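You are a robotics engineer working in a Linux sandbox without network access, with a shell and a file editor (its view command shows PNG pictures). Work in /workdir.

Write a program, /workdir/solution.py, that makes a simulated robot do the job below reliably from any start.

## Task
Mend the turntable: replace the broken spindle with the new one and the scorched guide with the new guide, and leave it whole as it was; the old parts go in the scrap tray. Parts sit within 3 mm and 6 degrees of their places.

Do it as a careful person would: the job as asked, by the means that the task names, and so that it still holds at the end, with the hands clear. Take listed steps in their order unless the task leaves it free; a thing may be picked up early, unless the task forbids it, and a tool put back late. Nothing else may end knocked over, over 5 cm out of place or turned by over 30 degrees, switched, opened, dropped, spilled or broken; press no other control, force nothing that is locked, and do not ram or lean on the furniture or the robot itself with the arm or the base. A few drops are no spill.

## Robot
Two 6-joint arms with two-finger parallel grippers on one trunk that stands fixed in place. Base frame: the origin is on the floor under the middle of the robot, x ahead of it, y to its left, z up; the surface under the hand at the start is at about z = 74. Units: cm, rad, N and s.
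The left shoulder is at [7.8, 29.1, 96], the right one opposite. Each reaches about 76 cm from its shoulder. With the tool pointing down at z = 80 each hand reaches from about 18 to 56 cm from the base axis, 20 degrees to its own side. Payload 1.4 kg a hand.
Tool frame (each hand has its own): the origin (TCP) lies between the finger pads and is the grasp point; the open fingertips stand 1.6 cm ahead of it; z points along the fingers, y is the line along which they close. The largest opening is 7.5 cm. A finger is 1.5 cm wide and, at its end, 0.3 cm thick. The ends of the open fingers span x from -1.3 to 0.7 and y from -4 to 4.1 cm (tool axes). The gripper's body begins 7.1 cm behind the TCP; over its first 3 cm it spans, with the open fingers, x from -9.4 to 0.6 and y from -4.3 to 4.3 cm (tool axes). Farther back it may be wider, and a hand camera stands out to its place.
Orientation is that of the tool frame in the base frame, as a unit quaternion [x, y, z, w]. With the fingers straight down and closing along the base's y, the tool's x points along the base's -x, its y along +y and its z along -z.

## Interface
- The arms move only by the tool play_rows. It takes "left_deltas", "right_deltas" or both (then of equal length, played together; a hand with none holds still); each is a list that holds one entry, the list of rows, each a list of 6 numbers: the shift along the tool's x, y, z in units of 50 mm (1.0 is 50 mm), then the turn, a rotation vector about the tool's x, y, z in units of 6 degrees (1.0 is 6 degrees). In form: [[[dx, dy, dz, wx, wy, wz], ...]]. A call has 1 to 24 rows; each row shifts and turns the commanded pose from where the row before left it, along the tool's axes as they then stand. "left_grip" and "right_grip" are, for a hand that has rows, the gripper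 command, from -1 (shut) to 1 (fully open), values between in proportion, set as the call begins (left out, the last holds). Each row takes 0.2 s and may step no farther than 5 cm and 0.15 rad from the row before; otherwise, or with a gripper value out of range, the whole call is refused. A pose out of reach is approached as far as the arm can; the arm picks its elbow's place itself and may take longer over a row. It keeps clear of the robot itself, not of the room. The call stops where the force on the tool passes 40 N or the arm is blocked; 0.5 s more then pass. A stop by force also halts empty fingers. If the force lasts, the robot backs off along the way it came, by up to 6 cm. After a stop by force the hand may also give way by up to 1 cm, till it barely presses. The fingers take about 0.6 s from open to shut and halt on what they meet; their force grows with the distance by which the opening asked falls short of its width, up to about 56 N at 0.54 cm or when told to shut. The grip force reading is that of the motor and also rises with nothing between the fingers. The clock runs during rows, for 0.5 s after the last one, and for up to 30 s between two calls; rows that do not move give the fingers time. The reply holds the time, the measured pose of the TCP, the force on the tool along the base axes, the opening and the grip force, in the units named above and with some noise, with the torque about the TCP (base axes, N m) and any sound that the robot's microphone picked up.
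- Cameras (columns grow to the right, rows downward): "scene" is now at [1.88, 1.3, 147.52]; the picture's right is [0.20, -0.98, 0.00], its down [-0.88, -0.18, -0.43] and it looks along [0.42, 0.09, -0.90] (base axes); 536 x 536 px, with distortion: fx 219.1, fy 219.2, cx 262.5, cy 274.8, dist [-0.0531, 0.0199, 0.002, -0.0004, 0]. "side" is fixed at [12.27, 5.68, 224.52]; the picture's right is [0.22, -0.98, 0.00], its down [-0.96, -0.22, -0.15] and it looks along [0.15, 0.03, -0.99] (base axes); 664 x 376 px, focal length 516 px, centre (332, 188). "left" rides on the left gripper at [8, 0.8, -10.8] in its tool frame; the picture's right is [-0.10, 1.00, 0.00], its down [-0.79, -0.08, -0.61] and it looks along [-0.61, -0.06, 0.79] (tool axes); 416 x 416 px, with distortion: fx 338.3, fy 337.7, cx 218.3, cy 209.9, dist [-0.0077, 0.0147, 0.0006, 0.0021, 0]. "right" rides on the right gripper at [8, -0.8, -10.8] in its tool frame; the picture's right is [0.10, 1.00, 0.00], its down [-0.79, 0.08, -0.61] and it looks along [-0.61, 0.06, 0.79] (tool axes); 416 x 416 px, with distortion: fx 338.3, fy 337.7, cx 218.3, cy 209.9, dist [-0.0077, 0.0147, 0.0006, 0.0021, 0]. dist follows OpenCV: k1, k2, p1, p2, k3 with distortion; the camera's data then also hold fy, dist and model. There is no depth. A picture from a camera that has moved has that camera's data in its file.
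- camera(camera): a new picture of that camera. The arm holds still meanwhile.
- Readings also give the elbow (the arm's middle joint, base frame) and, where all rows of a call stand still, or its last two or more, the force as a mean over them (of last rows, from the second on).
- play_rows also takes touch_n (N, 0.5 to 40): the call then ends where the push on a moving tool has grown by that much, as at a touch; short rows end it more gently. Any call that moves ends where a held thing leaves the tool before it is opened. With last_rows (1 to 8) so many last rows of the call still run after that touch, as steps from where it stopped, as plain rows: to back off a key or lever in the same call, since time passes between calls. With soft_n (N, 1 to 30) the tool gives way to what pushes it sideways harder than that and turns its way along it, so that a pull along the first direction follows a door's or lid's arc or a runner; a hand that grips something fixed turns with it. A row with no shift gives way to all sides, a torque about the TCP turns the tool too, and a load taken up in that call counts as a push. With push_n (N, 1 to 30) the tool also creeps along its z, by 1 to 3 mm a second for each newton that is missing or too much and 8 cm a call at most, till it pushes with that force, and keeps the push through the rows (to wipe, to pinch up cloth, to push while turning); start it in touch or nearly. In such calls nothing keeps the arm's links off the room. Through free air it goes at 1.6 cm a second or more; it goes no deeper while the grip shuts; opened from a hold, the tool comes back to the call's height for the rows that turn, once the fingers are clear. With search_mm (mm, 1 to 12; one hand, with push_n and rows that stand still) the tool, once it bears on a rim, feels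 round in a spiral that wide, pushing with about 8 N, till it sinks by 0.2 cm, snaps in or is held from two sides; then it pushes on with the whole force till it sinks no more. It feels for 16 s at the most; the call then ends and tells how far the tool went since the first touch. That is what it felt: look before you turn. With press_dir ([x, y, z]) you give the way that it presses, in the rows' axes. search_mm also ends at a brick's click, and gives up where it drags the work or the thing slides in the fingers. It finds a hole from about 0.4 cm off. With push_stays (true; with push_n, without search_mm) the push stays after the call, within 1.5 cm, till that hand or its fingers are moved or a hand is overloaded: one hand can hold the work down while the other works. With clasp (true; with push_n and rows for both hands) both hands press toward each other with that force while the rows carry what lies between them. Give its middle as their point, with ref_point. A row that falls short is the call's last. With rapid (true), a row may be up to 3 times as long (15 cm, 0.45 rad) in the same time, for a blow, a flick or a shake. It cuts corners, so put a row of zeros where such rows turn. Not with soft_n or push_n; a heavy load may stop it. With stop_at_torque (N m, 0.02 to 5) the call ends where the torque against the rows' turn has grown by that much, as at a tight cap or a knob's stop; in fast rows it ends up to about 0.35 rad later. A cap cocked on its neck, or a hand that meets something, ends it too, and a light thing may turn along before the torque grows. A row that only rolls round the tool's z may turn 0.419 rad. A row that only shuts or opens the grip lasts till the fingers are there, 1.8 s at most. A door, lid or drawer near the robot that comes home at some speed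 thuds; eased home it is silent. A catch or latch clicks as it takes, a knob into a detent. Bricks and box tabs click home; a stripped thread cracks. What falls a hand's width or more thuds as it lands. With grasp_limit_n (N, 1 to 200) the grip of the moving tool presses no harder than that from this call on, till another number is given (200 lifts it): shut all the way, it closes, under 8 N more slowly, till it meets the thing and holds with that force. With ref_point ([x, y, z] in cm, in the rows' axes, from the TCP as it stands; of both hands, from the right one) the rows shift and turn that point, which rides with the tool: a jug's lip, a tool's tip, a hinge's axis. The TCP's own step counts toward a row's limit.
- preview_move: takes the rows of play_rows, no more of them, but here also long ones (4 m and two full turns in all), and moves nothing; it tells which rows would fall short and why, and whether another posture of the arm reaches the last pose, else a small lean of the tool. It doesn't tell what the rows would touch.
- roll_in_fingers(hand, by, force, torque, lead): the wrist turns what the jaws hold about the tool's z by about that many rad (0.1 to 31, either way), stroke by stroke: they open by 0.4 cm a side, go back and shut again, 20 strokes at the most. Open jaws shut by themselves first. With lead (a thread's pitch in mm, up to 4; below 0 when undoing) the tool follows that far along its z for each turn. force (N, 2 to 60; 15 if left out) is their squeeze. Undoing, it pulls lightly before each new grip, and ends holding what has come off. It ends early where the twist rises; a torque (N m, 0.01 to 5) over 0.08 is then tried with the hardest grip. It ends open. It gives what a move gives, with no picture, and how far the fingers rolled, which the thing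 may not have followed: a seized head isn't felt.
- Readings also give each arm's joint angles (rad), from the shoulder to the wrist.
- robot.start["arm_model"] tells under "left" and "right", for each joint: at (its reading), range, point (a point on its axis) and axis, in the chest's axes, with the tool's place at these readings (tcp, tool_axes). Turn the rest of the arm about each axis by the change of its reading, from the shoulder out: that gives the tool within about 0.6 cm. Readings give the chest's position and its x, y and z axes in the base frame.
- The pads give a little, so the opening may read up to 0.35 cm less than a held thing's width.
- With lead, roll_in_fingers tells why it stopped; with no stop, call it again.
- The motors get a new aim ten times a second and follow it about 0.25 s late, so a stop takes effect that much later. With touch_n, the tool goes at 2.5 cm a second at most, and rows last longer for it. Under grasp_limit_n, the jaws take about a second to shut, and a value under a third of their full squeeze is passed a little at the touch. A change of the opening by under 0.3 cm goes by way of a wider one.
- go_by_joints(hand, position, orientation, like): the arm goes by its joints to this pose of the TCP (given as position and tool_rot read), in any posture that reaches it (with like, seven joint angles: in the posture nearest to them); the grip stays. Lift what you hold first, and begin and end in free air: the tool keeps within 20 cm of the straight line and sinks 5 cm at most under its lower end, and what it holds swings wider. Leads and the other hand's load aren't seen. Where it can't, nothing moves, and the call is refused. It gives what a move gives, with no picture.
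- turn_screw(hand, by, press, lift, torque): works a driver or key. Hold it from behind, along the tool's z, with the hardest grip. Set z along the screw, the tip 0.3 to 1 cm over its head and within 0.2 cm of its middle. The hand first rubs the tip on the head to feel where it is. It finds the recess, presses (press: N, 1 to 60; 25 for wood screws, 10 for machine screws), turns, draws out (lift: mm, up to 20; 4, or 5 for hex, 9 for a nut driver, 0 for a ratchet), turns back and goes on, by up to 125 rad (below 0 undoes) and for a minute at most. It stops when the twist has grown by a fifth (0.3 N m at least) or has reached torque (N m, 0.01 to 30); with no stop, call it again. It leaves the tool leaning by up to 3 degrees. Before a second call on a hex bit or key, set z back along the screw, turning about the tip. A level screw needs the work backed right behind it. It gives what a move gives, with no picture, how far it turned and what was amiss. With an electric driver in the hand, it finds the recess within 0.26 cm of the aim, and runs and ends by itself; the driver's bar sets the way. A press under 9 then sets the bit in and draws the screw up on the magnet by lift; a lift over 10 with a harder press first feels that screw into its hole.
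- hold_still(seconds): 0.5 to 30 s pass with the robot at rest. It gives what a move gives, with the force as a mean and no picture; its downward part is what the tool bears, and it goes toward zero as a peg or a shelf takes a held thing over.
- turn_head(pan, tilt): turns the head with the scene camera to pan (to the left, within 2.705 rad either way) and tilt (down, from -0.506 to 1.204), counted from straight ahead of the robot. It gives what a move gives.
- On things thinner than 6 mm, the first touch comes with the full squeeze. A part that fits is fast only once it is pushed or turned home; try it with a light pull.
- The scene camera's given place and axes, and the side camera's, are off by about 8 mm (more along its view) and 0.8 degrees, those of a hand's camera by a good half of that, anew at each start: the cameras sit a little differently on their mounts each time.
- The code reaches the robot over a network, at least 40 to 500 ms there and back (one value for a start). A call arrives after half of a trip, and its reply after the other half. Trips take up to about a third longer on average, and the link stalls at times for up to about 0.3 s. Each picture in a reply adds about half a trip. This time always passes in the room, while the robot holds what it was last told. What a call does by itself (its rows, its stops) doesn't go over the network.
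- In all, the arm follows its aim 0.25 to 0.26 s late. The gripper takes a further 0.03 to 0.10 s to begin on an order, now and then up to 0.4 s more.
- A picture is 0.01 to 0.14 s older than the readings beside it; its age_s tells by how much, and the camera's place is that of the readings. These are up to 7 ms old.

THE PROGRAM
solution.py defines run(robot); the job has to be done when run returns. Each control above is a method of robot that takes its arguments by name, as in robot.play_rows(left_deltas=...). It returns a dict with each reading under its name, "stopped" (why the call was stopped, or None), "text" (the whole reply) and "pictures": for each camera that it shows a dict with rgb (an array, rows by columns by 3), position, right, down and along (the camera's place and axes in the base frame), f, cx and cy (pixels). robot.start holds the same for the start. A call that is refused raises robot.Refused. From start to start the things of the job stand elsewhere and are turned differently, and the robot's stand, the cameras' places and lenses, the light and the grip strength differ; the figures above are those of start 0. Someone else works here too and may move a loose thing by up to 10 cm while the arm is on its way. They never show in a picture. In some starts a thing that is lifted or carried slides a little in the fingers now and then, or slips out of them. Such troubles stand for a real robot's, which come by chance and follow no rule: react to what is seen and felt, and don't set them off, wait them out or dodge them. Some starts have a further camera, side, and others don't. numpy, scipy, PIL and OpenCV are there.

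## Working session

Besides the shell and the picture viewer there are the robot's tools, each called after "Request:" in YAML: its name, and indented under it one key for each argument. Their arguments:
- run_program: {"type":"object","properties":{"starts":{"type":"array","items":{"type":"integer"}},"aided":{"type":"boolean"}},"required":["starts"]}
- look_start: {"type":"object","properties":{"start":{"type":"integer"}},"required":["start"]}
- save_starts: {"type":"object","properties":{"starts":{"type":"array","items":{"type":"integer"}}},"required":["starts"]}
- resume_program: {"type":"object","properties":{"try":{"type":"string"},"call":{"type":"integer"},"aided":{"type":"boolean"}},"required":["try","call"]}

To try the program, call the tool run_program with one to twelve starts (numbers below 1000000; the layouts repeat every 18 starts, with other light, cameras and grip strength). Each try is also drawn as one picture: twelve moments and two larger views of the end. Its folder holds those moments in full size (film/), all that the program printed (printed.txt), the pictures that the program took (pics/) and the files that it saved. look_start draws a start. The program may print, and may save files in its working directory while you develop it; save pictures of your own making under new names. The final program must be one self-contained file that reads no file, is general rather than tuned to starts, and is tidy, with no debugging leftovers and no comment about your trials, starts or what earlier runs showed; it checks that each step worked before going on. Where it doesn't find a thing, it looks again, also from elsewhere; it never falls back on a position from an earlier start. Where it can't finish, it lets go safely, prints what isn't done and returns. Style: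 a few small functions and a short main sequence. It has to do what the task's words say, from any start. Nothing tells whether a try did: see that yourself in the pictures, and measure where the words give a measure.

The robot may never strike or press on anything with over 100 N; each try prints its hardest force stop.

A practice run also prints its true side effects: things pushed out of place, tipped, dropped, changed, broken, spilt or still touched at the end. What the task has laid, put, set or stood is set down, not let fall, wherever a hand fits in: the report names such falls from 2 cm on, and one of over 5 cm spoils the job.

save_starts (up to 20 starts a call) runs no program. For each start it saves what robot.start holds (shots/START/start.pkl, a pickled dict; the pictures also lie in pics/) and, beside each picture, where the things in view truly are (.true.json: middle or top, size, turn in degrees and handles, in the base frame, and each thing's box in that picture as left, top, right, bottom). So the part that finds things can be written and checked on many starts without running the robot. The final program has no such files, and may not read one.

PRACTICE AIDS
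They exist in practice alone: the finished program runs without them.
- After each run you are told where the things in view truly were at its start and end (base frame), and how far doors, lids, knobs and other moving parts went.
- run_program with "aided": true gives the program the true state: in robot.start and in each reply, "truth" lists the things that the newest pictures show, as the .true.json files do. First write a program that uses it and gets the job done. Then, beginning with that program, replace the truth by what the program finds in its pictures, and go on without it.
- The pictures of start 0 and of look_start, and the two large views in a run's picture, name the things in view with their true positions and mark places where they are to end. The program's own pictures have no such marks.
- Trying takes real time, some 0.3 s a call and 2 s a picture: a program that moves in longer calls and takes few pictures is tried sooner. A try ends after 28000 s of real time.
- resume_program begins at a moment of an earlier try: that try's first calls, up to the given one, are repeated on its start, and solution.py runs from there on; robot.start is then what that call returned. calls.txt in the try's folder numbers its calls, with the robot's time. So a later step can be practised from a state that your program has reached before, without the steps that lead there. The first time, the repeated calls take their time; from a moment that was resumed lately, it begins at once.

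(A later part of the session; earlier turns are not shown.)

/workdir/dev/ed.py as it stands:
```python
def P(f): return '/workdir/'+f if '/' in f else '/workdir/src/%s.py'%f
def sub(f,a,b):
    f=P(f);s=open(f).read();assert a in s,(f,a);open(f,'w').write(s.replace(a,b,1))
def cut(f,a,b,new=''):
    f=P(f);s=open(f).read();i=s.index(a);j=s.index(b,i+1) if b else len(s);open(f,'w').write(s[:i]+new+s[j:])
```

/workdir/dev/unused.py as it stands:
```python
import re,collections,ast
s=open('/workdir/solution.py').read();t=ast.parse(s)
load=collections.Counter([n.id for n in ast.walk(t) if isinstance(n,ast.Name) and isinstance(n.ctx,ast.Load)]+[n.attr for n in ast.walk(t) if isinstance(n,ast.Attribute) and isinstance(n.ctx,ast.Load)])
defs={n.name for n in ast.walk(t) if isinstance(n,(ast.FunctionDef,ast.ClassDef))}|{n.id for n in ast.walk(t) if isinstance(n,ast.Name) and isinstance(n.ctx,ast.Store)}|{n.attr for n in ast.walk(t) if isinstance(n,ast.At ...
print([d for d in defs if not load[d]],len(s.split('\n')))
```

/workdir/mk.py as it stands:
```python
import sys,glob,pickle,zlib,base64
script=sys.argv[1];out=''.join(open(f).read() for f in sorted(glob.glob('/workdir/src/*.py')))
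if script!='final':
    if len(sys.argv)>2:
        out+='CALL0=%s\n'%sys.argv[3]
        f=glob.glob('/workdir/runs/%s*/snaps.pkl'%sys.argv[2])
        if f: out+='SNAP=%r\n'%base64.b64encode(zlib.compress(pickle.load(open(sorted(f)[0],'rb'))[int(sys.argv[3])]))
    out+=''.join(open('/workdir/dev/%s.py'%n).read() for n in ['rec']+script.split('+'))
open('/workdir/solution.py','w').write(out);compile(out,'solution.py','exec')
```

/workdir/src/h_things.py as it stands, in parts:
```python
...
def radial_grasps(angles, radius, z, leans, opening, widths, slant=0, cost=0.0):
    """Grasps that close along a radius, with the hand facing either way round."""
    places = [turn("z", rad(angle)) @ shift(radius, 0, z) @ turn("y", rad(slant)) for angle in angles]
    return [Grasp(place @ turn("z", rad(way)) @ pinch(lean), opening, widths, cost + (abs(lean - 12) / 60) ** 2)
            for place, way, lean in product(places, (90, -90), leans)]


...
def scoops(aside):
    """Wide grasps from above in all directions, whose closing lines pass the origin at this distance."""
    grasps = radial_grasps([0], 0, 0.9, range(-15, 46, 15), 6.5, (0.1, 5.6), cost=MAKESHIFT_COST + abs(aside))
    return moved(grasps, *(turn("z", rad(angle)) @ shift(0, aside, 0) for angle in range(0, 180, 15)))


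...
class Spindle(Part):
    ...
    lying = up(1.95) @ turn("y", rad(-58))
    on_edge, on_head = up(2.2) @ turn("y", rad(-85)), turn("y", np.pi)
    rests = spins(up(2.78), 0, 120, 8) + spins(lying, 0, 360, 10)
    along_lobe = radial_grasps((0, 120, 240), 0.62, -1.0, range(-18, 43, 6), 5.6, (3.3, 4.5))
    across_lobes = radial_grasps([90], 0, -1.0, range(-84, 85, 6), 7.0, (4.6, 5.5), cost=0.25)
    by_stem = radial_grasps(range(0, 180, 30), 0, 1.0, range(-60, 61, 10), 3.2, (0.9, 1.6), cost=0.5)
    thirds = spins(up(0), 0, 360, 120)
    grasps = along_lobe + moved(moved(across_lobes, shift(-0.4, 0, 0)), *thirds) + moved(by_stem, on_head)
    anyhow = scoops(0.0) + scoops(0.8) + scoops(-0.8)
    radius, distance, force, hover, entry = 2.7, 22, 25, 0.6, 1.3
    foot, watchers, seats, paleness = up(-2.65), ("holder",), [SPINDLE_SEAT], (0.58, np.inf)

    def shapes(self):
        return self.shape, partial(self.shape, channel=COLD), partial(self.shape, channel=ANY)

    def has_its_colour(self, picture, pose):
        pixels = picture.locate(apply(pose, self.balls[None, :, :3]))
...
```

```bash
cd /workdir/dev; cat > e.py <<'E'
from ed import *
sub('h_things','radial_grasps([0], 0, 0.9, range(-15, 46, 15), 6.5,','radial_grasps([0], 0, 1.05, range(-15, 46, 15), 6.2,')
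sub('h_things','anyhow = scoops(0.0) + scoops(0.8) + scoops(-0.8)','anyhow = sum(map(scoops, np.linspace(-1, 1, 5)), [])')
E
python e.py; cd ..; python mk.py z4
```

```text
(no output)
```

Request:
run_program:
  starts: [310011,310001,310005,310008,310012]
  aided: true

```text
start 310011: the program ran to its end; ended at 425 s after 209 calls; force stops 0; side effects: none; picture: runs/093_start310011/film.png
truly, at the start (base frame, cm): new guide middle [50.5, 33.9, 74.7], turned -65.0 degrees; glass platter middle [48.0, 3.0, 81.1], turned -90.0 degrees; new spindle middle [36.1, -31.6, 75.4], turned 5.0 degrees; scrap top [54.5, -29.0, 74.4], turned -90.0 degrees; drilled block middle [36.5, -22.0, 74.8], turned -90.0 degrees; third new guide wheel middle [42.6, 34.6, 74.7], turned to -0.0 degrees (shut 0.0, open 360.0); scrap tray middle [54.5, -29.0, 75.5], turned -90.0 degrees; second new guide wheel middle [55.2, 40.4, 74.7], turned to -0.0 degrees (shut 0.0, open 360.0)
truly, at the end (base frame, cm): new guide middle [50.5, 33.9, 74.7], turned -65.0 degrees; glass platter middle [48.8, 55.2, 75.2], turned -87.0 degrees; new spindle middle [48.0, 2.8, 79.0], turned -90.0 degrees; broken spindle middle [52.2, -30.0, 75.9], turned -172.0 degrees; scorched guide middle [48.0, 3.2, 79.2], turned -39.0 degrees; scrap top [54.4, -29.8, 74.4], turned -89.0 degrees; drilled block middle [36.5, -22.0, 74.8], turned -90.0 degrees; scrap tray middle [54.4, -29.8, 75.5], turned -89.0 degrees; second new guide wheel middle [55.2, 40.4, 74.7], turned to -0.0 degrees (shut 0.0, open 360.0); third scorched guide wheel middle [40.5, 0.3, 79.2], turned to 4.1 degrees (shut 0.0, open 360.0)
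truly, parts that move: third new guide wheel turns from 0 (shut) to 360 (open) degrees: -0 at the start, -0 to -0 on the way, -0 at the end; second new guide wheel turns from 0 (shut) to 360 (open) degrees: -0 at the start, -0 to -0 on the way, -0 at the end; first new guide wheel turns from 0 (shut) to 360 (open) degrees: -0 at the start, -0 to -0 on the way, -0 at the end; third scorched guide wheel turns from 0 (shut) to 360 (open) degrees: 4.1 at the start, 4.1 to 4.1 on the way, 4.1 at the end; first scorched guide wheel turns from 0 (shut) to 360 (open) degrees: 3.6 at the start, 3.6 to 3.6 on the way, 3.6 at the end; second scorched guide wheel turns from 0 (shut) to 360 (open) degrees: -14 at the start, -14 to -14 on the way, -14 at the end
broken spindle: it is not between the fingers; trying again
new spindle: it is not between the fingers; trying again
spindle replaced True True

start 310001: the program ran to its end; ended at 431 s after 235 calls; force stops 0; side effects: none; picture: runs/093_start310001/film.png
truly, at the start (base frame, cm): new guide middle [36.1, 29.0, 74.7], turned -84.0 degrees; glass platter middle [33.0, -2.0, 81.1], turned -90.0 degrees; new spindle middle [21.3, -32.5, 75.4], turned 146.0 degrees; scorched guide middle [33.0, -2.0, 79.2], turned -40.0 degrees; scrap top [39.5, -34.0, 74.4], turned -90.0 degrees; scrap tray middle [39.5, -34.0, 75.5], turned -90.0 degrees; drilled block middle [21.5, -27.0, 74.8], turned -90.0 degrees; first new guide wheel middle [36.9, 21.1, 74.7], turned to 0.0 degrees (shut 0.0, open 360.0); second new guide wheel middle [42.6, 33.8, 74.7], turned to -0.0 degrees (shut 0.0, open 360.0); leaflet middle [66.4, 1.4, 87.3], turned -84.0 degrees
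truly, at the end (base frame, cm): new guide middle [36.1, 29.0, 74.7], turned -84.0 degrees; glass platter middle [36.6, 50.0, 75.2], turned -9.0 degrees; new spindle middle [33.0, -2.2, 79.0], turned -91.0 degrees; broken spindle middle [41.2, -34.9, 75.9], turned -86.0 degrees; scorched guide middle [33.0, -1.9, 79.2], turned -40.0 degrees; scrap top [39.5, -34.0, 74.4], turned -90.0 degrees; scrap tray middle [39.5, -34.0, 75.5], turned -90.0 degrees; second new guide wheel middle [42.6, 33.8, 74.7], turned to -0.0 degrees (shut 0.0, open 360.0); drilled block middle [21.5, -27.0, 74.8], turned -90.0 degrees; first scorched guide wheel middle [39.1, -7.0, 79.2], turned to 2.7 degrees (shut 0.0, open 360.0); third scorched guide wheel middle [25.4, -4.6, 79.2], turned to -4.1 degrees (shut 0.0, open 360.0)
truly, parts that move: first new guide wheel turns from 0 (shut) to 360 (open) degrees: 0 at the start, 0 to 0 on the way, 0 at the end; second new guide wheel turns from 0 (shut) to 360 (open) degrees: -0 at the start, -0 to -0 on the way, -0 at the end; third new guide wheel turns from 0 (shut) to 360 (open) degrees: -0 at the start, -0 to -0 on the way, -0 at the end; third scorched guide wheel turns from 0 (shut) to 360 (open) degrees: -4.1 at the start, -4.1 to -4.1 on the way, -4.1 at the end; second scorched guide wheel turns from 0 (shut) to 360 (open) degrees: -6.6 at the start, -6.6 to -6.6 on the way, -6.6 at the end; first scorched guide wheel turns from 0 (shut) to 360 (open) degrees: 2.7 at the start, 2.7 to 2.7 on the way, 2.7 at the end
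broken spindle: it is not between the fingers; trying again
new spindle: it is not between the fingers; trying again
spindle replaced True True

start 310005: the program ran to its end; ended at 545 s after 250 calls; force stops 0; side effects: none; picture: runs/093_start310005/film.png
truly, at the start (base frame, cm): new guide middle [44.1, 22.2, 74.7], turned -64.0 degrees; glass platter middle [43.0, -7.0, 81.1], turned -90.0 degrees; new spindle middle [31.1, -40.5, 75.4], turned -85.0 degrees; scrap top [49.5, -39.0, 74.4], turned -90.0 degrees; drilled block middle [31.5, -32.0, 74.8], turned -90.0 degrees; third new guide wheel middle [36.1, 22.7, 74.7], turned to -0.0 degrees (shut 0.0, open 360.0); scrap tray middle [49.5, -39.0, 75.5], turned -90.0 degrees; second new guide wheel middle [48.6, 28.8, 74.7], turned to -0.0 degrees (shut 0.0, open 360.0)
truly, at the end (base frame, cm): new guide middle [44.1, 22.2, 74.7], turned -64.0 degrees; glass platter middle [40.8, 45.6, 75.2], turned -77.0 degrees; new spindle middle [43.0, -7.2, 79.0], turned -91.0 degrees; broken spindle middle [49.9, -38.9, 75.8], turned 101.0 degrees; scorched guide middle [42.9, -7.2, 79.2], turned -40.0 degrees; scrap top [50.6, -39.8, 74.4], turned -92.0 degrees; drilled block middle [31.5, -32.0, 74.8], turned -90.0 degrees; scrap tray middle [50.6, -39.8, 75.5], turned -92.0 degrees; third new guide wheel middle [36.1, 22.7, 74.7], turned to -0.0 degrees (shut 0.0, open 360.0); second new guide wheel middle [48.6, 28.8, 74.7], turned to -0.0 degrees (shut 0.0, open 360.0); third scorched guide wheel middle [35.4, -9.9, 79.2], turned to -65.6 degrees (shut 0.0, open 360.0)
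truly, parts that move: third new guide wheel turns from 0 (shut) to 360 (open) degrees: -0 at the start, -0 to -0 on the way, -0 at the end; second new guide wheel turns from 0 (shut) to 360 (open) degrees: -0 at the start, -0 to -0 on the way, -0 at the end; first new guide wheel turns from 0 (shut) to 360 (open) degrees: -0 at the start, -0 to -0 on the way, -0 at the end; third scorched guide wheel turns from 0 (shut) to 360 (open) degrees: -65.6 at the start, -65.6 to -65.6 on the way, -65.6 at the end; second scorched guide wheel turns from 0 (shut) to 360 (open) degrees: 0.3 at the start, 0.3 to 0.3 on the way, 0.3 at the end; first scorched guide wheel turns from 0 (shut) to 360 (open) degrees: -10.9 at the start, -10.9 to -10.9 on the way, -10.9 at the end
broken spindle: it is not between the fingers; trying again
new spindle: it is not between the fingers; trying again
new spindle: it is not between the fingers; trying again
spindle replaced True True

start 310008: the program ran to its end; ended at 456 s after 222 calls; force stops 0; side effects: none; picture: runs/093_start310008/film.png
truly, at the start (base frame, cm): new guide middle [41.6, 25.2, 74.7], turned -82.0 degrees; glass platter middle [48.0, -7.0, 81.1], turned -90.0 degrees; new spindle middle [29.2, -25.8, 75.4], turned -58.0 degrees; scorched guide middle [48.0, -7.0, 79.2], turned -40.0 degrees; scrap top [54.5, -39.0, 74.4], turned -90.0 degrees; drilled block middle [36.5, -32.0, 74.8], turned -90.0 degrees; first new guide wheel middle [42.8, 17.3, 74.7], turned to 0.0 degrees (shut 0.0, open 360.0); third new guide wheel middle [34.2, 28.2, 74.7], turned to -0.0 degrees (shut 0.0, open 360.0); scrap tray middle [54.5, -39.0, 75.5], turned -90.0 degrees; second new guide wheel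 middle [47.9, 30.2, 74.7], turned to -0.0 degrees (shut 0.0, open 360.0)
truly, at the end (base frame, cm): new guide middle [41.6, 25.2, 74.7], turned -82.0 degrees; glass platter middle [43.8, 47.8, 75.2], turned -58.0 degrees; new spindle middle [48.0, -7.2, 79.0], turned -90.0 degrees; broken spindle middle [53.0, -39.8, 75.9], turned -117.0 degrees; scorched guide middle [48.2, -6.9, 79.2], turned -41.0 degrees; scrap top [54.5, -39.0, 74.4], turned -90.0 degrees; scrap tray middle [54.5, -39.0, 75.5], turned -90.0 degrees; drilled block middle [36.5, -32.0, 74.8], turned -90.0 degrees; second new guide wheel middle [47.9, 30.2, 74.7], turned to -0.0 degrees (shut 0.0, open 360.0); first scorched guide wheel middle [54.2, -12.1, 79.2], turned to -12.8 degrees (shut 0.0, open 360.0); third scorched guide wheel middle [40.6, -9.5, 79.2], turned to -1.3 degrees (shut 0.0, open 360.0)
truly, parts that move: first new guide wheel turns from 0 (shut) to 360 (open) degrees: 0 at the start, 0 to 0 on the way, 0 at the end; third new guide wheel turns from 0 (shut) to 360 (open) degrees: -0 at the start, -0 to -0 on the way, -0 at the end; second new guide wheel turns from 0 (shut) to 360 (open) degrees: -0 at the start, -0 to -0 on the way, -0 at the end; third scorched guide wheel turns from 0 (shut) to 360 (open) degrees: -1.3 at the start, -1.3 to -1.3 on the way, -1.3 at the end; first scorched guide wheel turns from 0 (shut) to 360 (open) degrees: -12.8 at the start, -12.8 to -12.8 on the way, -12.8 at the end; second scorched guide wheel turns from 0 (shut) to 360 (open) degrees: 3.9 at the start, 3.9 to 3.9 on the way, 3.9 at the end
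broken spindle: it is not between the fingers; trying again
new spindle: it is not between the fingers; trying again
spindle replaced True True

start 310012: the program ran to its end; ended at 665 s after 280 calls; force stops 0; side effects: none; picture: runs/093_start310012/film.png
truly, at the start (base frame, cm): new guide middle [31.8, 44.0, 74.7], turned -80.0 degrees; glass platter middle [38.0, 13.0, 81.1], turned -90.0 degrees; new spindle middle [25.3, -18.6, 75.4], turned 167.0 degrees; scrap top [44.5, -19.0, 74.4], turned -90.0 degrees; drilled block middle [28.1, -14.9, 74.8], turned -100.0 degrees; first new guide wheel middle [33.3, 36.1, 74.7], turned to 0.0 degrees (shut 0.0, open 360.0); scrap tray middle [44.5, -19.0, 75.5], turned -90.0 degrees; leaflet middle [68.6, 10.3, 87.3], turned -93.0 degrees
truly, at the end (base frame, cm): new guide middle [31.8, 44.0, 74.7], turned -80.0 degrees; glass platter middle [31.8, 65.9, 75.2], turned -30.0 degrees; new spindle middle [38.0, 12.8, 79.0], turned -90.0 degrees; broken spindle middle [43.3, -20.1, 75.9], turned -112.0 degrees; scorched guide middle [38.0, 12.9, 79.2], turned -40.0 degrees; scrap top [44.5, -19.0, 74.4], turned -90.0 degrees; scrap tray middle [44.5, -19.0, 75.5], turned -90.0 degrees; drilled block middle [28.1, -14.9, 74.8], turned -100.0 degrees; first scorched guide wheel middle [44.1, 7.8, 79.2], turned to 6.9 degrees (shut 0.0, open 360.0); leaflet middle [68.6, 10.3, 87.3], turned -93.0 degrees
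truly, parts that move: first new guide wheel turns from 0 (shut) to 360 (open) degrees: 0 at the start, 0 to 0 on the way, 0 at the end; second new guide wheel turns from 0 (shut) to 360 (open) degrees: -0 at the start, -0 to -0 on the way, -0 at the end; third new guide wheel turns from 0 (shut) to 360 (open) degrees: -0 at the start, -0 to -0 on the way, -0 at the end; third scorched guide wheel turns from 0 (shut) to 360 (open) degrees: -6 at the start, -6 to -6 on the way, -6 at the end; second scorched guide wheel turns from 0 (shut) to 360 (open) degrees: 1.2 at the start, 1.2 to 1.2 on the way, 1.2 at the end; first scorched guide wheel turns from 0 (shut) to 360 (open) degrees: 6.9 at the start, 6.9 to 6.9 on the way, 6.9 at the end
broken spindle: it is not between the fingers; trying again
new spindle: it is not between the fingers; trying again
spindle replaced True True
```

```bash
cd /workdir; python mk.py final; cp solution.py dev/final_094.py; wc -l solution.py; awk 'length>120' solution.py; python dev/unused.py; grep -nE "open\(|pickle|truth|dprint" solution.py
```

```text
1915 solution.py
['run', '_'] 1916
```

Request:
run_program:
  starts: [310013,310014,310015,310016,310017,310018,310019,310020,310021,310022,310023,310024]

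```text
start 310013: the program ran to its end; ended at 906 s after 439 calls; force stops 0; side effects: none; picture: runs/094_start310013/film.png
truly, at the start (base frame, cm): new guide middle [36.5, 46.1, 74.7], turned -64.0 degrees; glass platter middle [43.0, 13.0, 81.1], turned -90.0 degrees; new spindle middle [29.5, -10.4, 75.4], turned -122.0 degrees; scorched guide middle [43.0, 13.0, 79.2], turned -40.0 degrees; scrap top [49.5, -19.0, 74.4], turned -90.0 degrees; drilled block middle [28.6, -14.9, 74.8], turned -85.0 degrees; first new guide wheel middle [39.9, 38.9, 74.7], turned to -0.0 degrees (shut 0.0, open 360.0); scrap tray middle [49.5, -19.0, 75.5], turned -90.0 degrees
truly, at the end (base frame, cm): new guide middle [43.0, 12.9, 79.2], turned -40.0 degrees; glass platter middle [43.0, 12.9, 81.1], turned -89.0 degrees; new spindle middle [43.0, 12.8, 79.0], turned -90.0 degrees; broken spindle middle [50.5, -18.7, 75.8], turned -89.0 degrees; scorched guide middle [50.1, -18.7, 75.1], turned -45.0 degrees; scrap top [49.5, -19.0, 74.4], turned -90.0 degrees; third scorched guide wheel middle [42.4, -20.7, 75.1], turned to -2.9 degrees (shut 0.0, open 360.0); drilled block middle [28.6, -14.9, 74.8], turned -85.0 degrees; scrap tray middle [49.5, -19.0, 75.5], turned -90.0 degrees; first scorched guide wheel middle [55.7, -24.3, 75.1], turned to 5.3 degrees (shut 0.0, open 360.0); second scorched guide wheel middle [52.2, -10.9, 75.1], turned to -2.3 degrees (shut 0.0, open 360.0)
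truly, parts that move: first new guide wheel turns from 0 (shut) to 360 (open) degrees: -0 at the start, -0 to 48.9 on the way, 48.9 at the end; third new guide wheel turns from 0 (shut) to 360 (open) degrees: -0 at the start, -4.2 to 1.3 on the way, -4.2 at the end; second new guide wheel turns from 0 (shut) to 360 (open) degrees: -0 at the start, -15.3 to 5.7 on the way, -14.9 at the end; first scorched guide wheel turns from 0 (shut) to 360 (open) degrees: 3.7 at the start, 3.7 to 5.3 on the way, 5.3 at the end; third scorched guide wheel turns from 0 (shut) to 360 (open) degrees: -2.1 at the start, -2.9 to -2.1 on the way, -2.9 at the end; second scorched guide wheel turns from 0 (shut) to 360 (open) degrees: -5.5 at the start, -5.5 to -0.5 on the way, -2.3 at the end
The turntable is mended.

start 310014: the program ran to its end; ended at 589 s after 308 calls; force stops 0; side effects: none; picture: runs/094_start310014/film.png
truly, at the start (base frame, cm): new guide middle [32.1, 41.1, 74.7], turned -68.0 degrees; glass platter middle [38.0, 8.0, 81.1], turned -90.0 degrees; new spindle middle [25.0, -9.6, 75.4], turned 23.0 degrees; scorched guide middle [38.0, 8.0, 79.2], turned -40.0 degrees; scrap top [44.5, -24.0, 74.4], turned -90.0 degrees; drilled block middle [26.5, -17.0, 74.8], turned -90.0 degrees; scrap tray middle [44.5, -24.0, 75.5], turned -90.0 degrees; first new guide wheel middle [35.2, 33.7, 74.7], turned to 0.0 degrees (shut 0.0, open 360.0)
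truly, at the end (base frame, cm): new guide middle [37.9, 8.0, 79.2], turned -41.0 degrees; glass platter middle [37.9, 8.0, 81.1], turned -90.0 degrees; new spindle middle [38.0, 7.8, 79.0], turned -91.0 degrees; broken spindle middle [45.5, -24.3, 75.8], turned -94.0 degrees; scorched guide middle [45.2, -24.0, 75.1], turned -45.0 degrees; scrap top [44.5, -24.0, 74.4], turned -90.0 degrees; third scorched guide wheel middle [37.4, -26.1, 75.1], turned to 1.9 degrees (shut 0.0, open 360.0); first scorched guide wheel middle [50.8, -29.6, 75.1], turned to 9.0 degrees (shut 0.0, open 360.0); scrap tray middle [44.5, -24.0, 75.5], turned -90.0 degrees; drilled block middle [26.5, -17.0, 74.8], turned -90.0 degrees; second scorched guide wheel middle [47.2, -16.3, 75.1], turned to -1.8 degrees (shut 0.0, open 360.0)
truly, parts that move: first new guide wheel turns from 0 (shut) to 360 (open) degrees: 0 at the start, 0 to 2 on the way, 2 at the end; third new guide wheel turns from 0 (shut) to 360 (open) degrees: -0 at the start, -0 to 0.6 on the way, 0.6 at the end; second new guide wheel turns from 0 (shut) to 360 (open) degrees: -0 at the start, -1.1 to -0 on the way, -1 at the end; third scorched guide wheel turns from 0 (shut) to 360 (open) degrees: 3.7 at the start, 1.8 to 3.7 on the way, 1.9 at the end; first scorched guide wheel turns from 0 (shut) to 360 (open) degrees: 9 at the start, 9 to 9 on the way, 9 at the end; second scorched guide wheel turns from 0 (shut) to 360 (open) degrees: -7.6 at the start, -7.6 to -1.8 on the way, -1.8 at the end
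The turntable is mended.

start 310015: the program ran to its end; ended at 671 s after 343 calls; force stops 0; side effects: none; picture: runs/094_start310015/film.png
truly, at the start (base frame, cm): new guide middle [35.4, 44.7, 74.7], turned -94.0 degrees; glass platter middle [38.0, 13.0, 81.1], turned -90.0 degrees; new spindle middle [25.9, -21.1, 75.4], turned -16.0 degrees; scrap top [44.5, -19.0, 74.4], turned -90.0 degrees; drilled block middle [26.5, -12.0, 74.8], turned -90.0 degrees; first new guide wheel middle [34.8, 36.7, 74.7], turned to -0.0 degrees (shut 0.0, open 360.0); scrap tray middle [44.5, -19.0, 75.5], turned -90.0 degrees
truly, at the end (base frame, cm): new guide middle [37.8, 13.0, 79.2], turned -39.0 degrees; glass platter middle [37.8, 13.1, 81.1], turned -90.0 degrees; new spindle middle [38.0, 12.8, 79.0], turned -90.0 degrees; broken spindle middle [45.0, -19.1, 75.8], turned -89.0 degrees; scorched guide middle [44.8, -19.0, 75.1], turned -45.0 degrees; scrap top [44.5, -19.0, 74.4], turned -90.0 degrees; third scorched guide wheel middle [37.0, -21.1, 75.1], turned to -49.1 degrees (shut 0.0, open 360.0); first scorched guide wheel middle [50.4, -24.7, 75.1], turned to 2.4 degrees (shut 0.0, open 360.0); scrap tray middle [44.5, -19.0, 75.5], turned -90.0 degrees; drilled block middle [26.5, -12.0, 74.8], turned -90.0 degrees; second scorched guide wheel middle [46.8, -11.3, 75.1], turned to 4.6 degrees (shut 0.0, open 360.0)
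truly, parts that move: first new guide wheel turns from 0 (shut) to 360 (open) degrees: -0 at the start, -0 to 1.6 on the way, 1.6 at the end; second new guide wheel turns from 0 (shut) to 360 (open) degrees: -0 at the start, -0 to 2.3 on the way, 2 at the end; third new guide wheel turns from 0 (shut) to 360 (open) degrees: -0 at the start, -2.2 to -0 on the way, -2.2 at the end; third scorched guide wheel turns from 0 (shut) to 360 (open) degrees: -52.6 at the start, -52.6 to -49.1 on the way, -49.1 at the end; second scorched guide wheel turns from 0 (shut) to 360 (open) degrees: 4.6 at the start, 4.6 to 4.6 on the way, 4.6 at the end; first scorched guide wheel turns from 0 (shut) to 360 (open) degrees: 5.3 at the start, 2.4 to 5.3 on the way, 2.4 at the end
The turntable is mended.

start 310016: the program ran to its end; ended at 972 s after 493 calls; force stops 0; side effects: none; picture: runs/094_start310016/film.png
truly, at the start (base frame, cm): new guide middle [41.9, 36.5, 74.7], turned -67.0 degrees; glass platter middle [48.0, 3.0, 81.1], turned -90.0 degrees; new spindle middle [34.4, -19.8, 75.4], turned -156.0 degrees; scrap top [54.5, -29.0, 74.4], turned -90.0 degrees; drilled block middle [38.1, -22.5, 74.8], turned -89.0 degrees; first new guide wheel middle [45.0, 29.1, 74.7], turned to 0.0 degrees (shut 0.0, open 360.0); scrap tray middle [54.5, -29.0, 75.5], turned -90.0 degrees
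truly, at the end (base frame, cm): new guide middle [48.1, 3.1, 79.2], turned -39.0 degrees; glass platter middle [48.0, 3.1, 81.1], turned -88.0 degrees; new spindle middle [48.0, 2.8, 79.0], turned -90.0 degrees; broken spindle middle [55.3, -28.8, 75.8], turned -89.0 degrees; scorched guide middle [54.9, -28.9, 75.1], turned -45.0 degrees; scrap top [54.5, -29.0, 74.4], turned -90.0 degrees; third scorched guide wheel middle [47.2, -31.0, 75.1], turned to 8.0 degrees (shut 0.0, open 360.0); drilled block middle [38.1, -22.5, 74.8], turned -89.0 degrees; scrap tray middle [54.5, -29.0, 75.5], turned -90.0 degrees; first scorched guide wheel middle [60.6, -34.6, 75.1], turned to 5.2 degrees (shut 0.0, open 360.0); second scorched guide wheel middle [57.0, -21.2, 75.1], turned to -24.6 degrees (shut 0.0, open 360.0)
truly, parts that move: first new guide wheel turns from 0 (shut) to 360 (open) degrees: 0 at the start, 0 to 0.5 on the way, 0.5 at the end; third new guide wheel turns from 0 (shut) to 360 (open) degrees: -0 at the start, -1.7 to -0 on the way, -1.7 at the end; second new guide wheel turns from 0 (shut) to 360 (open) degrees: -0 at the start, -1.3 to -0 on the way, -1 at the end; third scorched guide wheel turns from 0 (shut) to 360 (open) degrees: 8 at the start, 6.9 to 8 on the way, 8 at the end; first scorched guide wheel turns from 0 (shut) to 360 (open) degrees: -0.5 at the start, -0.5 to 5.7 on the way, 5.2 at the end; second scorched guide wheel turns from 0 (shut) to 360 (open) degrees: -19.2 at the start, -24.6 to -19.2 on the way, -24.6 at the end
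new spindle: it does not go home; trying again
The turntable is mended.

start 310017: the program ran to its end; ended at 584 s after 331 calls; force stops 0; side effects: none; picture: runs/094_start310017/film.png
truly, at the start (base frame, cm): new guide middle [42.5, 36.9, 74.7], turned -68.0 degrees; glass platter middle [43.0, 3.0, 81.1], turned -90.0 degrees; new spindle middle [28.1, -14.2, 75.4], turned -11.0 degrees; scrap top [49.5, -29.0, 74.4], turned -90.0 degrees; drilled block middle [31.5, -22.0, 74.8], turned -90.0 degrees; first new guide wheel middle [45.5, 29.4, 74.7], turned to -0.0 degrees (shut 0.0, open 360.0); scrap tray middle [49.5, -29.0, 75.5], turned -90.0 degrees
truly, at the end (base frame, cm): new guide middle [43.2, 3.0, 79.2], turned -40.0 degrees; glass platter middle [43.0, 3.0, 81.1], turned -90.0 degrees; new spindle middle [43.0, 2.8, 79.0], turned -90.0 degrees; broken spindle middle [50.2, -29.5, 75.8], turned -93.0 degrees; scorched guide middle [50.0, -28.6, 75.1], turned -45.0 degrees; scrap top [49.5, -29.0, 74.4], turned -90.0 degrees; third scorched guide wheel middle [42.3, -30.7, 75.1], turned to 5.0 degrees (shut 0.0, open 360.0); drilled block middle [31.5, -22.0, 74.8], turned -90.0 degrees; scrap tray middle [49.5, -29.0, 75.5], turned -90.0 degrees; first scorched guide wheel middle [55.7, -34.2, 75.1], turned to -1.4 degrees (shut 0.0, open 360.0); second scorched guide wheel middle [52.0, -20.9, 75.1], turned to 17.2 degrees (shut 0.0, open 360.0)
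truly, parts that move: first new guide wheel turns from 0 (shut) to 360 (open) degrees: -0 at the start, -0.3 to 0.1 on the way, 0.1 at the end; third new guide wheel turns from 0 (shut) to 360 (open) degrees: -0 at the start, -0 to -0 on the way, 0 at the end; second new guide wheel turns from 0 (shut) to 360 (open) degrees: -0 at the start, -0 to 1.4 on the way, 1.4 at the end; third scorched guide wheel turns from 0 (shut) to 360 (open) degrees: 7.5 at the start, 5 to 7.5 on the way, 5 at the end; first scorched guide wheel turns from 0 (shut) to 360 (open) degrees: -2 at the start, -2 to -1.4 on the way, -1.4 at the end; second scorched guide wheel turns from 0 (shut) to 360 (open) degrees: 16.3 at the start, 16.3 to 18.6 on the way, 17.2 at the end
The turntable is mended.

start 310018: the program ran to its end; ended at 830 s after 375 calls; force stops 0; side effects: none; picture: runs/094_start310018/film.png
truly, at the start (base frame, cm): new guide middle [52.1, 22.5, 74.7], turned -71.0 degrees; glass platter middle [48.0, -7.0, 81.1], turned -90.0 degrees; new spindle middle [31.6, -26.2, 75.4], turned -121.0 degrees; scorched guide middle [48.0, -7.0, 79.2], turned -40.0 degrees; scrap top [54.5, -39.0, 74.4], turned -90.0 degrees; drilled block middle [36.5, -32.0, 74.8], turned -90.0 degrees; scrap tray middle [54.5, -39.0, 75.5], turned -90.0 degrees; third new guide wheel middle [44.2, 24.1, 74.7], turned to -0.0 degrees (shut 0.0, open 360.0); first new guide wheel middle [54.6, 14.9, 74.7], turned to -0.0 degrees (shut 0.0, open 360.0)
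truly, at the end (base frame, cm): new guide middle [48.0, -6.9, 79.2], turned -40.0 degrees; glass platter middle [48.1, -6.9, 81.1], turned -90.0 degrees; new spindle middle [48.0, -7.2, 79.0], turned -91.0 degrees; broken spindle middle [55.2, -39.0, 75.8], turned -93.0 degrees; scorched guide middle [55.0, -38.6, 75.1], turned -45.0 degrees; scrap top [54.5, -39.0, 74.4], turned -90.0 degrees; drilled block middle [36.5, -32.0, 74.8], turned -90.0 degrees; third scorched guide wheel middle [47.2, -40.6, 75.1], turned to 5.7 degrees (shut 0.0, open 360.0); scrap tray middle [54.5, -39.0, 75.5], turned -90.0 degrees; second scorched guide wheel middle [57.1, -30.9, 75.1], turned to -9.4 degrees (shut 0.0, open 360.0); first scorched guide wheel middle [60.6, -44.3, 75.1], turned to 5.6 degrees (shut 0.0, open 360.0)
truly, parts that move: third new guide wheel turns from 0 (shut) to 360 (open) degrees: -0 at the start, -0.3 to -0 on the way, -0.3 at the end; first new guide wheel turns from 0 (shut) to 360 (open) degrees: -0 at the start, -0.1 to 4.4 on the way, 4.4 at the end; second new guide wheel turns from 0 (shut) to 360 (open) degrees: -0 at the start, -4.4 to 0.1 on the way, -4.3 at the end; third scorched guide wheel turns from 0 (shut) to 360 (open) degrees: 14.1 at the start, 5.5 to 14.1 on the way, 5.7 at the end; second scorched guide wheel turns from 0 (shut) to 360 (open) degrees: -14 at the start, -14 to -9.4 on the way, -9.4 at the end; first scorched guide wheel turns from 0 (shut) to 360 (open) degrees: -5 at the start, -5 to 7.7 on the way, 5.6 at the end
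scorched guide: it is not between the fingers; trying again
scorched guide: it is not between the fingers; trying again
The turntable is mended.

start 310019: the program ran to its end; ended at 573 s after 283 calls; force stops 0; side effects: none; picture: runs/094_start310019/film.png
truly, at the start (base frame, cm): new guide middle [36.1, 29.0, 74.7], turned -84.0 degrees; glass platter middle [33.0, -2.0, 81.1], turned -90.0 degrees; new spindle middle [21.3, -32.5, 75.4], turned 146.0 degrees; scorched guide middle [33.0, -2.0, 79.2], turned -40.0 degrees; scrap top [39.5, -34.0, 74.4], turned -90.0 degrees; drilled block middle [21.5, -27.0, 74.8], turned -90.0 degrees; scrap tray middle [39.5, -34.0, 75.5], turned -90.0 degrees; first new guide wheel middle [36.9, 21.1, 74.7], turned to 0.0 degrees (shut 0.0, open 360.0); second new guide wheel middle [42.6, 33.8, 74.7], turned to -0.0 degrees (shut 0.0, open 360.0); leaflet middle [66.4, 1.4, 87.3], turned -84.0 degrees
truly, at the end (base frame, cm): new guide middle [32.9, -1.9, 79.2], turned -41.0 degrees; glass platter middle [32.9, -1.9, 81.1], turned -89.0 degrees; new spindle middle [33.0, -2.2, 79.0], turned -89.0 degrees; broken spindle middle [40.1, -34.1, 75.8], turned -92.0 degrees; scorched guide middle [40.0, -33.7, 75.1], turned -45.0 degrees; scrap top [39.5, -34.0, 74.4], turned -90.0 degrees; third scorched guide wheel middle [32.3, -35.8, 75.1], turned to -6.0 degrees (shut 0.0, open 360.0); scrap tray middle [39.5, -34.0, 75.5], turned -90.0 degrees; first scorched guide wheel middle [45.7, -39.3, 75.1], turned to 1.4 degrees (shut 0.0, open 360.0); drilled block middle [21.5, -27.0, 74.8], turned -90.0 degrees; second scorched guide wheel middle [42.1, -26.0, 75.1], turned to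 14.8 degrees (shut 0.0, open 360.0)
truly, parts that move: first new guide wheel turns from 0 (shut) to 360 (open) degrees: 0 at the start, 0 to 0.1 on the way, 0 at the end; second new guide wheel turns from 0 (shut) to 360 (open) degrees: -0 at the start, -2.7 to -0 on the way, -2.2 at the end; third new guide wheel turns from 0 (shut) to 360 (open) degrees: -0 at the start, -0 to 0.3 on the way, 0.3 at the end; third scorched guide wheel turns from 0 (shut) to 360 (open) degrees: -3.9 at the start, -6 to -3.9 on the way, -6 at the end; second scorched guide wheel turns from 0 (shut) to 360 (open) degrees: -2.8 at the start, -3.4 to 14.8 on the way, 14.8 at the end; first scorched guide wheel turns from 0 (shut) to 360 (open) degrees: 1.4 at the start, 1.4 to 1.4 on the way, 1.4 at the end
The turntable is mended.

start 310020: the program ran to its end; ended at 602 s after 293 calls; force stops 0; side effects: none; picture: runs/094_start310020/film.png
truly, at the start (base frame, cm): new guide middle [44.3, 31.7, 74.7], turned -80.0 degrees; glass platter middle [43.0, -2.0, 81.1], turned -90.0 degrees; new spindle middle [24.8, -23.4, 75.4], turned 97.0 degrees; scrap top [49.5, -34.0, 74.4], turned -90.0 degrees; drilled block middle [31.5, -27.0, 74.8], turned -90.0 degrees; first new guide wheel middle [45.7, 23.8, 74.7], turned to 0.0 degrees (shut 0.0, open 360.0); scrap tray middle [49.5, -34.0, 75.5], turned -90.0 degrees
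truly, at the end (base frame, cm): new guide middle [43.0, -2.0, 79.2], turned -40.0 degrees; glass platter middle [43.0, -2.0, 81.1], turned -89.0 degrees; new spindle middle [43.0, -2.2, 79.0], turned -90.0 degrees; broken spindle middle [50.1, -34.6, 75.8], turned -92.0 degrees; scorched guide middle [50.3, -33.6, 75.1], turned -45.0 degrees; scrap top [49.5, -34.0, 74.4], turned -90.0 degrees; third scorched guide wheel middle [42.6, -35.7, 75.1], turned to 0.4 degrees (shut 0.0, open 360.0); drilled block middle [31.5, -27.0, 74.8], turned -90.0 degrees; scrap tray middle [49.5, -34.0, 75.5], turned -90.0 degrees; first scorched guide wheel middle [56.0, -39.2, 75.1], turned to 0.5 degrees (shut 0.0, open 360.0); second scorched guide wheel middle [52.3, -25.9, 75.1], turned to -9.9 degrees (shut 0.0, open 360.0)
truly, parts that move: first new guide wheel turns from 0 (shut) to 360 (open) degrees: 0 at the start, -0.2 to 0.8 on the way, 0.8 at the end; third new guide wheel turns from 0 (shut) to 360 (open) degrees: -0 at the start, -0.4 to -0 on the way, -0.4 at the end; second new guide wheel turns from 0 (shut) to 360 (open) degrees: -0 at the start, -2.2 to -0 on the way, -1.6 at the end; third scorched guide wheel turns from 0 (shut) to 360 (open) degrees: -1.3 at the start, -1.3 to 0.4 on the way, 0.4 at the end; first scorched guide wheel turns from 0 (shut) to 360 (open) degrees: 0.5 at the start, 0.5 to 0.5 on the way, 0.5 at the end; second scorched guide wheel turns from 0 (shut) to 360 (open) degrees: -9 at the start, -10.6 to -9 on the way, -9.9 at the end
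The turntable is mended.

start 310021: the program ran to its end; ended at 581 s after 324 calls; force stops 0; side effects: none; picture: runs/094_start310021/film.png
truly, at the start (base frame, cm): new guide middle [43.3, 41.2, 74.7], turned -71.0 degrees; glass platter middle [43.0, 13.0, 81.1], turned -90.0 degrees; new spindle middle [33.7, -23.4, 75.4], turned 0.0 degrees; drilled block middle [31.5, -12.0, 74.8], turned -90.0 degrees; third new guide wheel middle [35.4, 42.8, 74.7], turned to -0.0 degrees (shut 0.0, open 360.0); scrap tray middle [49.5, -19.0, 75.5], turned -90.0 degrees
truly, at the end (base frame, cm): new guide middle [43.0, 12.9, 79.2], turned -39.0 degrees; glass platter middle [43.0, 13.0, 81.1], turned -90.0 degrees; new spindle middle [43.0, 12.8, 79.0], turned -90.0 degrees; broken spindle middle [50.2, -19.2, 75.8], turned -90.0 degrees; scorched guide middle [50.1, -18.9, 75.1], turned -45.0 degrees; scrap top [49.5, -19.0, 74.4], turned -90.0 degrees; scrap tray middle [49.5, -19.0, 75.5], turned -90.0 degrees; first scorched guide wheel middle [55.7, -24.6, 75.1], turned to 9.8 degrees (shut 0.0, open 360.0); drilled block middle [31.5, -12.0, 74.8], turned -90.0 degrees; second scorched guide wheel middle [52.2, -11.2, 75.1], turned to 0.5 degrees (shut 0.0, open 360.0)
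truly, parts that move: third new guide wheel turns from 0 (shut) to 360 (open) degrees: -0 at the start, -31.9 to 6.2 on the way, -31.9 at the end; second new guide wheel turns from 0 (shut) to 360 (open) degrees: -0 at the start, -11.1 to 0.4 on the way, -11.1 at the end; first new guide wheel turns from 0 (shut) to 360 (open) degrees: -0 at the start, -0.3 to 2.3 on the way, 2.3 at the end; third scorched guide wheel turns from 0 (shut) to 360 (open) degrees: -4 at the start, -4 to -1.4 on the way, -1.4 at the end; first scorched guide wheel turns from 0 (shut) to 360 (open) degrees: 8.3 at the start, 8.3 to 9.8 on the way, 9.8 at the end; second scorched guide wheel turns from 0 (shut) to 360 (open) degrees: -3 at the start, -3 to 0.5 on the way, 0.5 at the end
The turntable is mended.

start 310022: the program ran to its end; ended at 939 s after 460 calls; force stops 0; side effects: none; picture: runs/094_start310022/film.png
truly, at the start (base frame, cm): new guide middle [44.6, 26.1, 74.7], turned -39.0 degrees; glass platter middle [38.0, -7.0, 81.1], turned -90.0 degrees; new spindle middle [25.4, -26.6, 75.4], turned -170.0 degrees; scrap top [44.5, -39.0, 74.4], turned -90.0 degrees; drilled block middle [26.5, -32.0, 74.8], turned -90.0 degrees; scrap tray middle [44.5, -39.0, 75.5], turned -90.0 degrees; third new guide wheel middle [37.2, 23.2, 74.7], turned to -0.0 degrees (shut 0.0, open 360.0); leaflet middle [70.1, -1.4, 87.3], turned -92.0 degrees
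truly, at the end (base frame, cm): new guide middle [37.8, -6.9, 79.2], turned -41.0 degrees; glass platter middle [37.8, -7.0, 81.1], turned -89.0 degrees; new spindle middle [38.0, -7.2, 79.0], turned -91.0 degrees; broken spindle middle [45.5, -39.3, 75.8], turned -93.0 degrees; scorched guide middle [45.2, -38.7, 75.1], turned -45.0 degrees; scrap top [44.5, -39.0, 74.4], turned -90.0 degrees; third scorched guide wheel middle [37.4, -40.8, 75.1], turned to -1.7 degrees (shut 0.0, open 360.0); drilled block middle [26.5, -32.0, 74.8], turned -90.0 degrees; scrap tray middle [44.5, -39.0, 75.5], turned -90.0 degrees; second scorched guide wheel middle [47.3, -31.0, 75.1], turned to 13.3 degrees (shut 0.0, open 360.0); first scorched guide wheel middle [50.8, -44.3, 75.1], turned to 11.0 degrees (shut 0.0, open 360.0)
truly, parts that move: third new guide wheel turns from 0 (shut) to 360 (open) degrees: -0 at the start, -0 to 13.8 on the way, 13.8 at the end; first new guide wheel turns from 0 (shut) to 360 (open) degrees: 0 at the start, -3.1 to 42.6 on the way, 42.4 at the end; second new guide wheel turns from 0 (shut) to 360 (open) degrees: -0 at the start, -15.7 to -0 on the way, -15.7 at the end; third scorched guide wheel turns from 0 (shut) to 360 (open) degrees: -4.7 at the start, -4.7 to -1.7 on the way, -1.7 at the end; second scorched guide wheel turns from 0 (shut) to 360 (open) degrees: 5.3 at the start, 2.7 to 13.3 on the way, 13.3 at the end; first scorched guide wheel turns from 0 (shut) to 360 (open) degrees: 11 at the start, 11 to 11 on the way, 11 at the end
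The turntable is mended.

start 310023: the program ran to its end; ended at 632 s after 314 calls; force stops 0; side effects: none; picture: runs/094_start310023/film.png
truly, at the start (base frame, cm): new guide middle [44.1, 22.2, 74.7], turned -64.0 degrees; glass platter middle [43.0, -7.0, 81.1], turned -90.0 degrees; new spindle middle [31.1, -40.5, 75.4], turned -85.0 degrees; scrap top [49.5, -39.0, 74.4], turned -90.0 degrees; drilled block middle [31.5, -32.0, 74.8], turned -90.0 degrees; third new guide wheel middle [36.1, 22.7, 74.7], turned to -0.0 degrees (shut 0.0, open 360.0); scrap tray middle [49.5, -39.0, 75.5], turned -90.0 degrees; second new guide wheel middle [48.6, 28.8, 74.7], turned to -0.0 degrees (shut 0.0, open 360.0)
truly, at the end (base frame, cm): glass platter middle [43.0, -6.8, 81.1], turned -90.0 degrees; new spindle middle [43.0, -7.2, 79.0], turned -90.0 degrees; broken spindle middle [50.7, -39.2, 75.8], turned -93.0 degrees; scorched guide middle [50.2, -38.8, 75.1], turned -46.0 degrees; scrap top [49.5, -39.0, 74.4], turned -90.0 degrees; third scorched guide wheel middle [42.4, -40.8, 75.1], turned to -0.2 degrees (shut 0.0, open 360.0); drilled block middle [31.5, -32.0, 74.8], turned -90.0 degrees; scrap tray middle [49.5, -39.0, 75.5], turned -90.0 degrees; second scorched guide wheel middle [52.3, -31.1, 75.1], turned to -6.4 degrees (shut 0.0, open 360.0); first scorched guide wheel middle [55.8, -44.5, 75.1], turned to 1.8 degrees (shut 0.0, open 360.0)
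truly, parts that move: third new guide wheel turns from 0 (shut) to 360 (open) degrees: -0 at the start, -0 to 1.1 on the way, 1.1 at the end; second new guide wheel turns from 0 (shut) to 360 (open) degrees: -0 at the start, -8.2 to -0 on the way, -8.2 at the end; first new guide wheel turns from 0 (shut) to 360 (open) degrees: -0 at the start, -2.1 to 3.2 on the way, 3.2 at the end; third scorched guide wheel turns from 0 (shut) to 360 (open) degrees: -2.1 at the start, -2.1 to -0.2 on the way, -0.2 at the end; second scorched guide wheel turns from 0 (shut) to 360 (open) degrees: -4.8 at the start, -7.7 to -4.8 on the way, -6.4 at the end; first scorched guide wheel turns from 0 (shut) to 360 (open) degrees: 1.8 at the start, 1.8 to 1.8 on the way, 1.8 at the end
The turntable is mended.

start 310024: the program ran to its end; ended at 629 s after 333 calls; force stops 0; side effects: none; picture: runs/094_start310024/film.png
truly, at the start (base frame, cm): new guide middle [46.1, 42.0, 74.7], turned -66.0 degrees; glass platter middle [48.0, 13.0, 81.1], turned -90.0 degrees; new spindle middle [31.5, -14.1, 75.2], turned -95.0 degrees; scorched guide middle [48.0, 13.0, 79.2], turned -40.0 degrees; scrap top [54.5, -19.0, 74.4], turned -90.0 degrees; drilled block middle [36.2, -15.4, 74.8], turned -92.0 degrees; first new guide wheel middle [49.4, 34.7, 74.7], turned to 0.0 degrees (shut 0.0, open 360.0); scrap tray middle [54.5, -19.0, 75.5], turned -90.0 degrees
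truly, at the end (base frame, cm): new guide middle [48.0, 13.1, 79.2], turned -39.0 degrees; glass platter middle [47.9, 13.1, 81.1], turned -91.0 degrees; broken spindle middle [55.4, -18.8, 75.8], turned -90.0 degrees; scorched guide middle [55.2, -18.5, 75.1], turned -45.0 degrees; scrap top [54.5, -19.0, 74.4], turned -90.0 degrees; third scorched guide wheel middle [47.4, -20.5, 75.1], turned to -13.6 degrees (shut 0.0, open 360.0); drilled block middle [36.2, -15.4, 74.8], turned -92.0 degrees; scrap tray middle [54.5, -19.0, 75.5], turned -90.0 degrees; first scorched guide wheel middle [60.8, -24.2, 75.1], turned to -4.3 degrees (shut 0.0, open 360.0)
truly, parts that move: first new guide wheel turns from 0 (shut) to 360 (open) degrees: 0 at the start, 0 to 0.3 on the way, 0.3 at the end; third new guide wheel turns from 0 (shut) to 360 (open) degrees: -0 at the start, -2.4 to -0 on the way, -2.4 at the end; second new guide wheel turns from 0 (shut) to 360 (open) degrees: -0 at the start, -0.7 to -0 on the way, -0.7 at the end; third scorched guide wheel turns from 0 (shut) to 360 (open) degrees: -11.7 at the start, -13.6 to -11.7 on the way, -13.6 at the end; first scorched guide wheel turns from 0 (shut) to 360 (open) degrees: -9.1 at the start, -9.1 to -4.3 on the way, -4.3 at the end; second scorched guide wheel turns from 0 (shut) to 360 (open) degrees: -5.9 at the start, -7.5 to -4 on the way, -7.3 at the end
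The turntable is mended.
```

```bash
cd /workdir && cmp solution.py dev/final_094.py && echo same && ls runs | tail -14
```

```text
same
093_start310011
093_start310012
094_start310013
094_start310014
094_start310015
094_start310016
094_start310017
094_start310018
094_start310019
094_start310020
094_start310021
094_start310022
094_start310023
094_start310024
```

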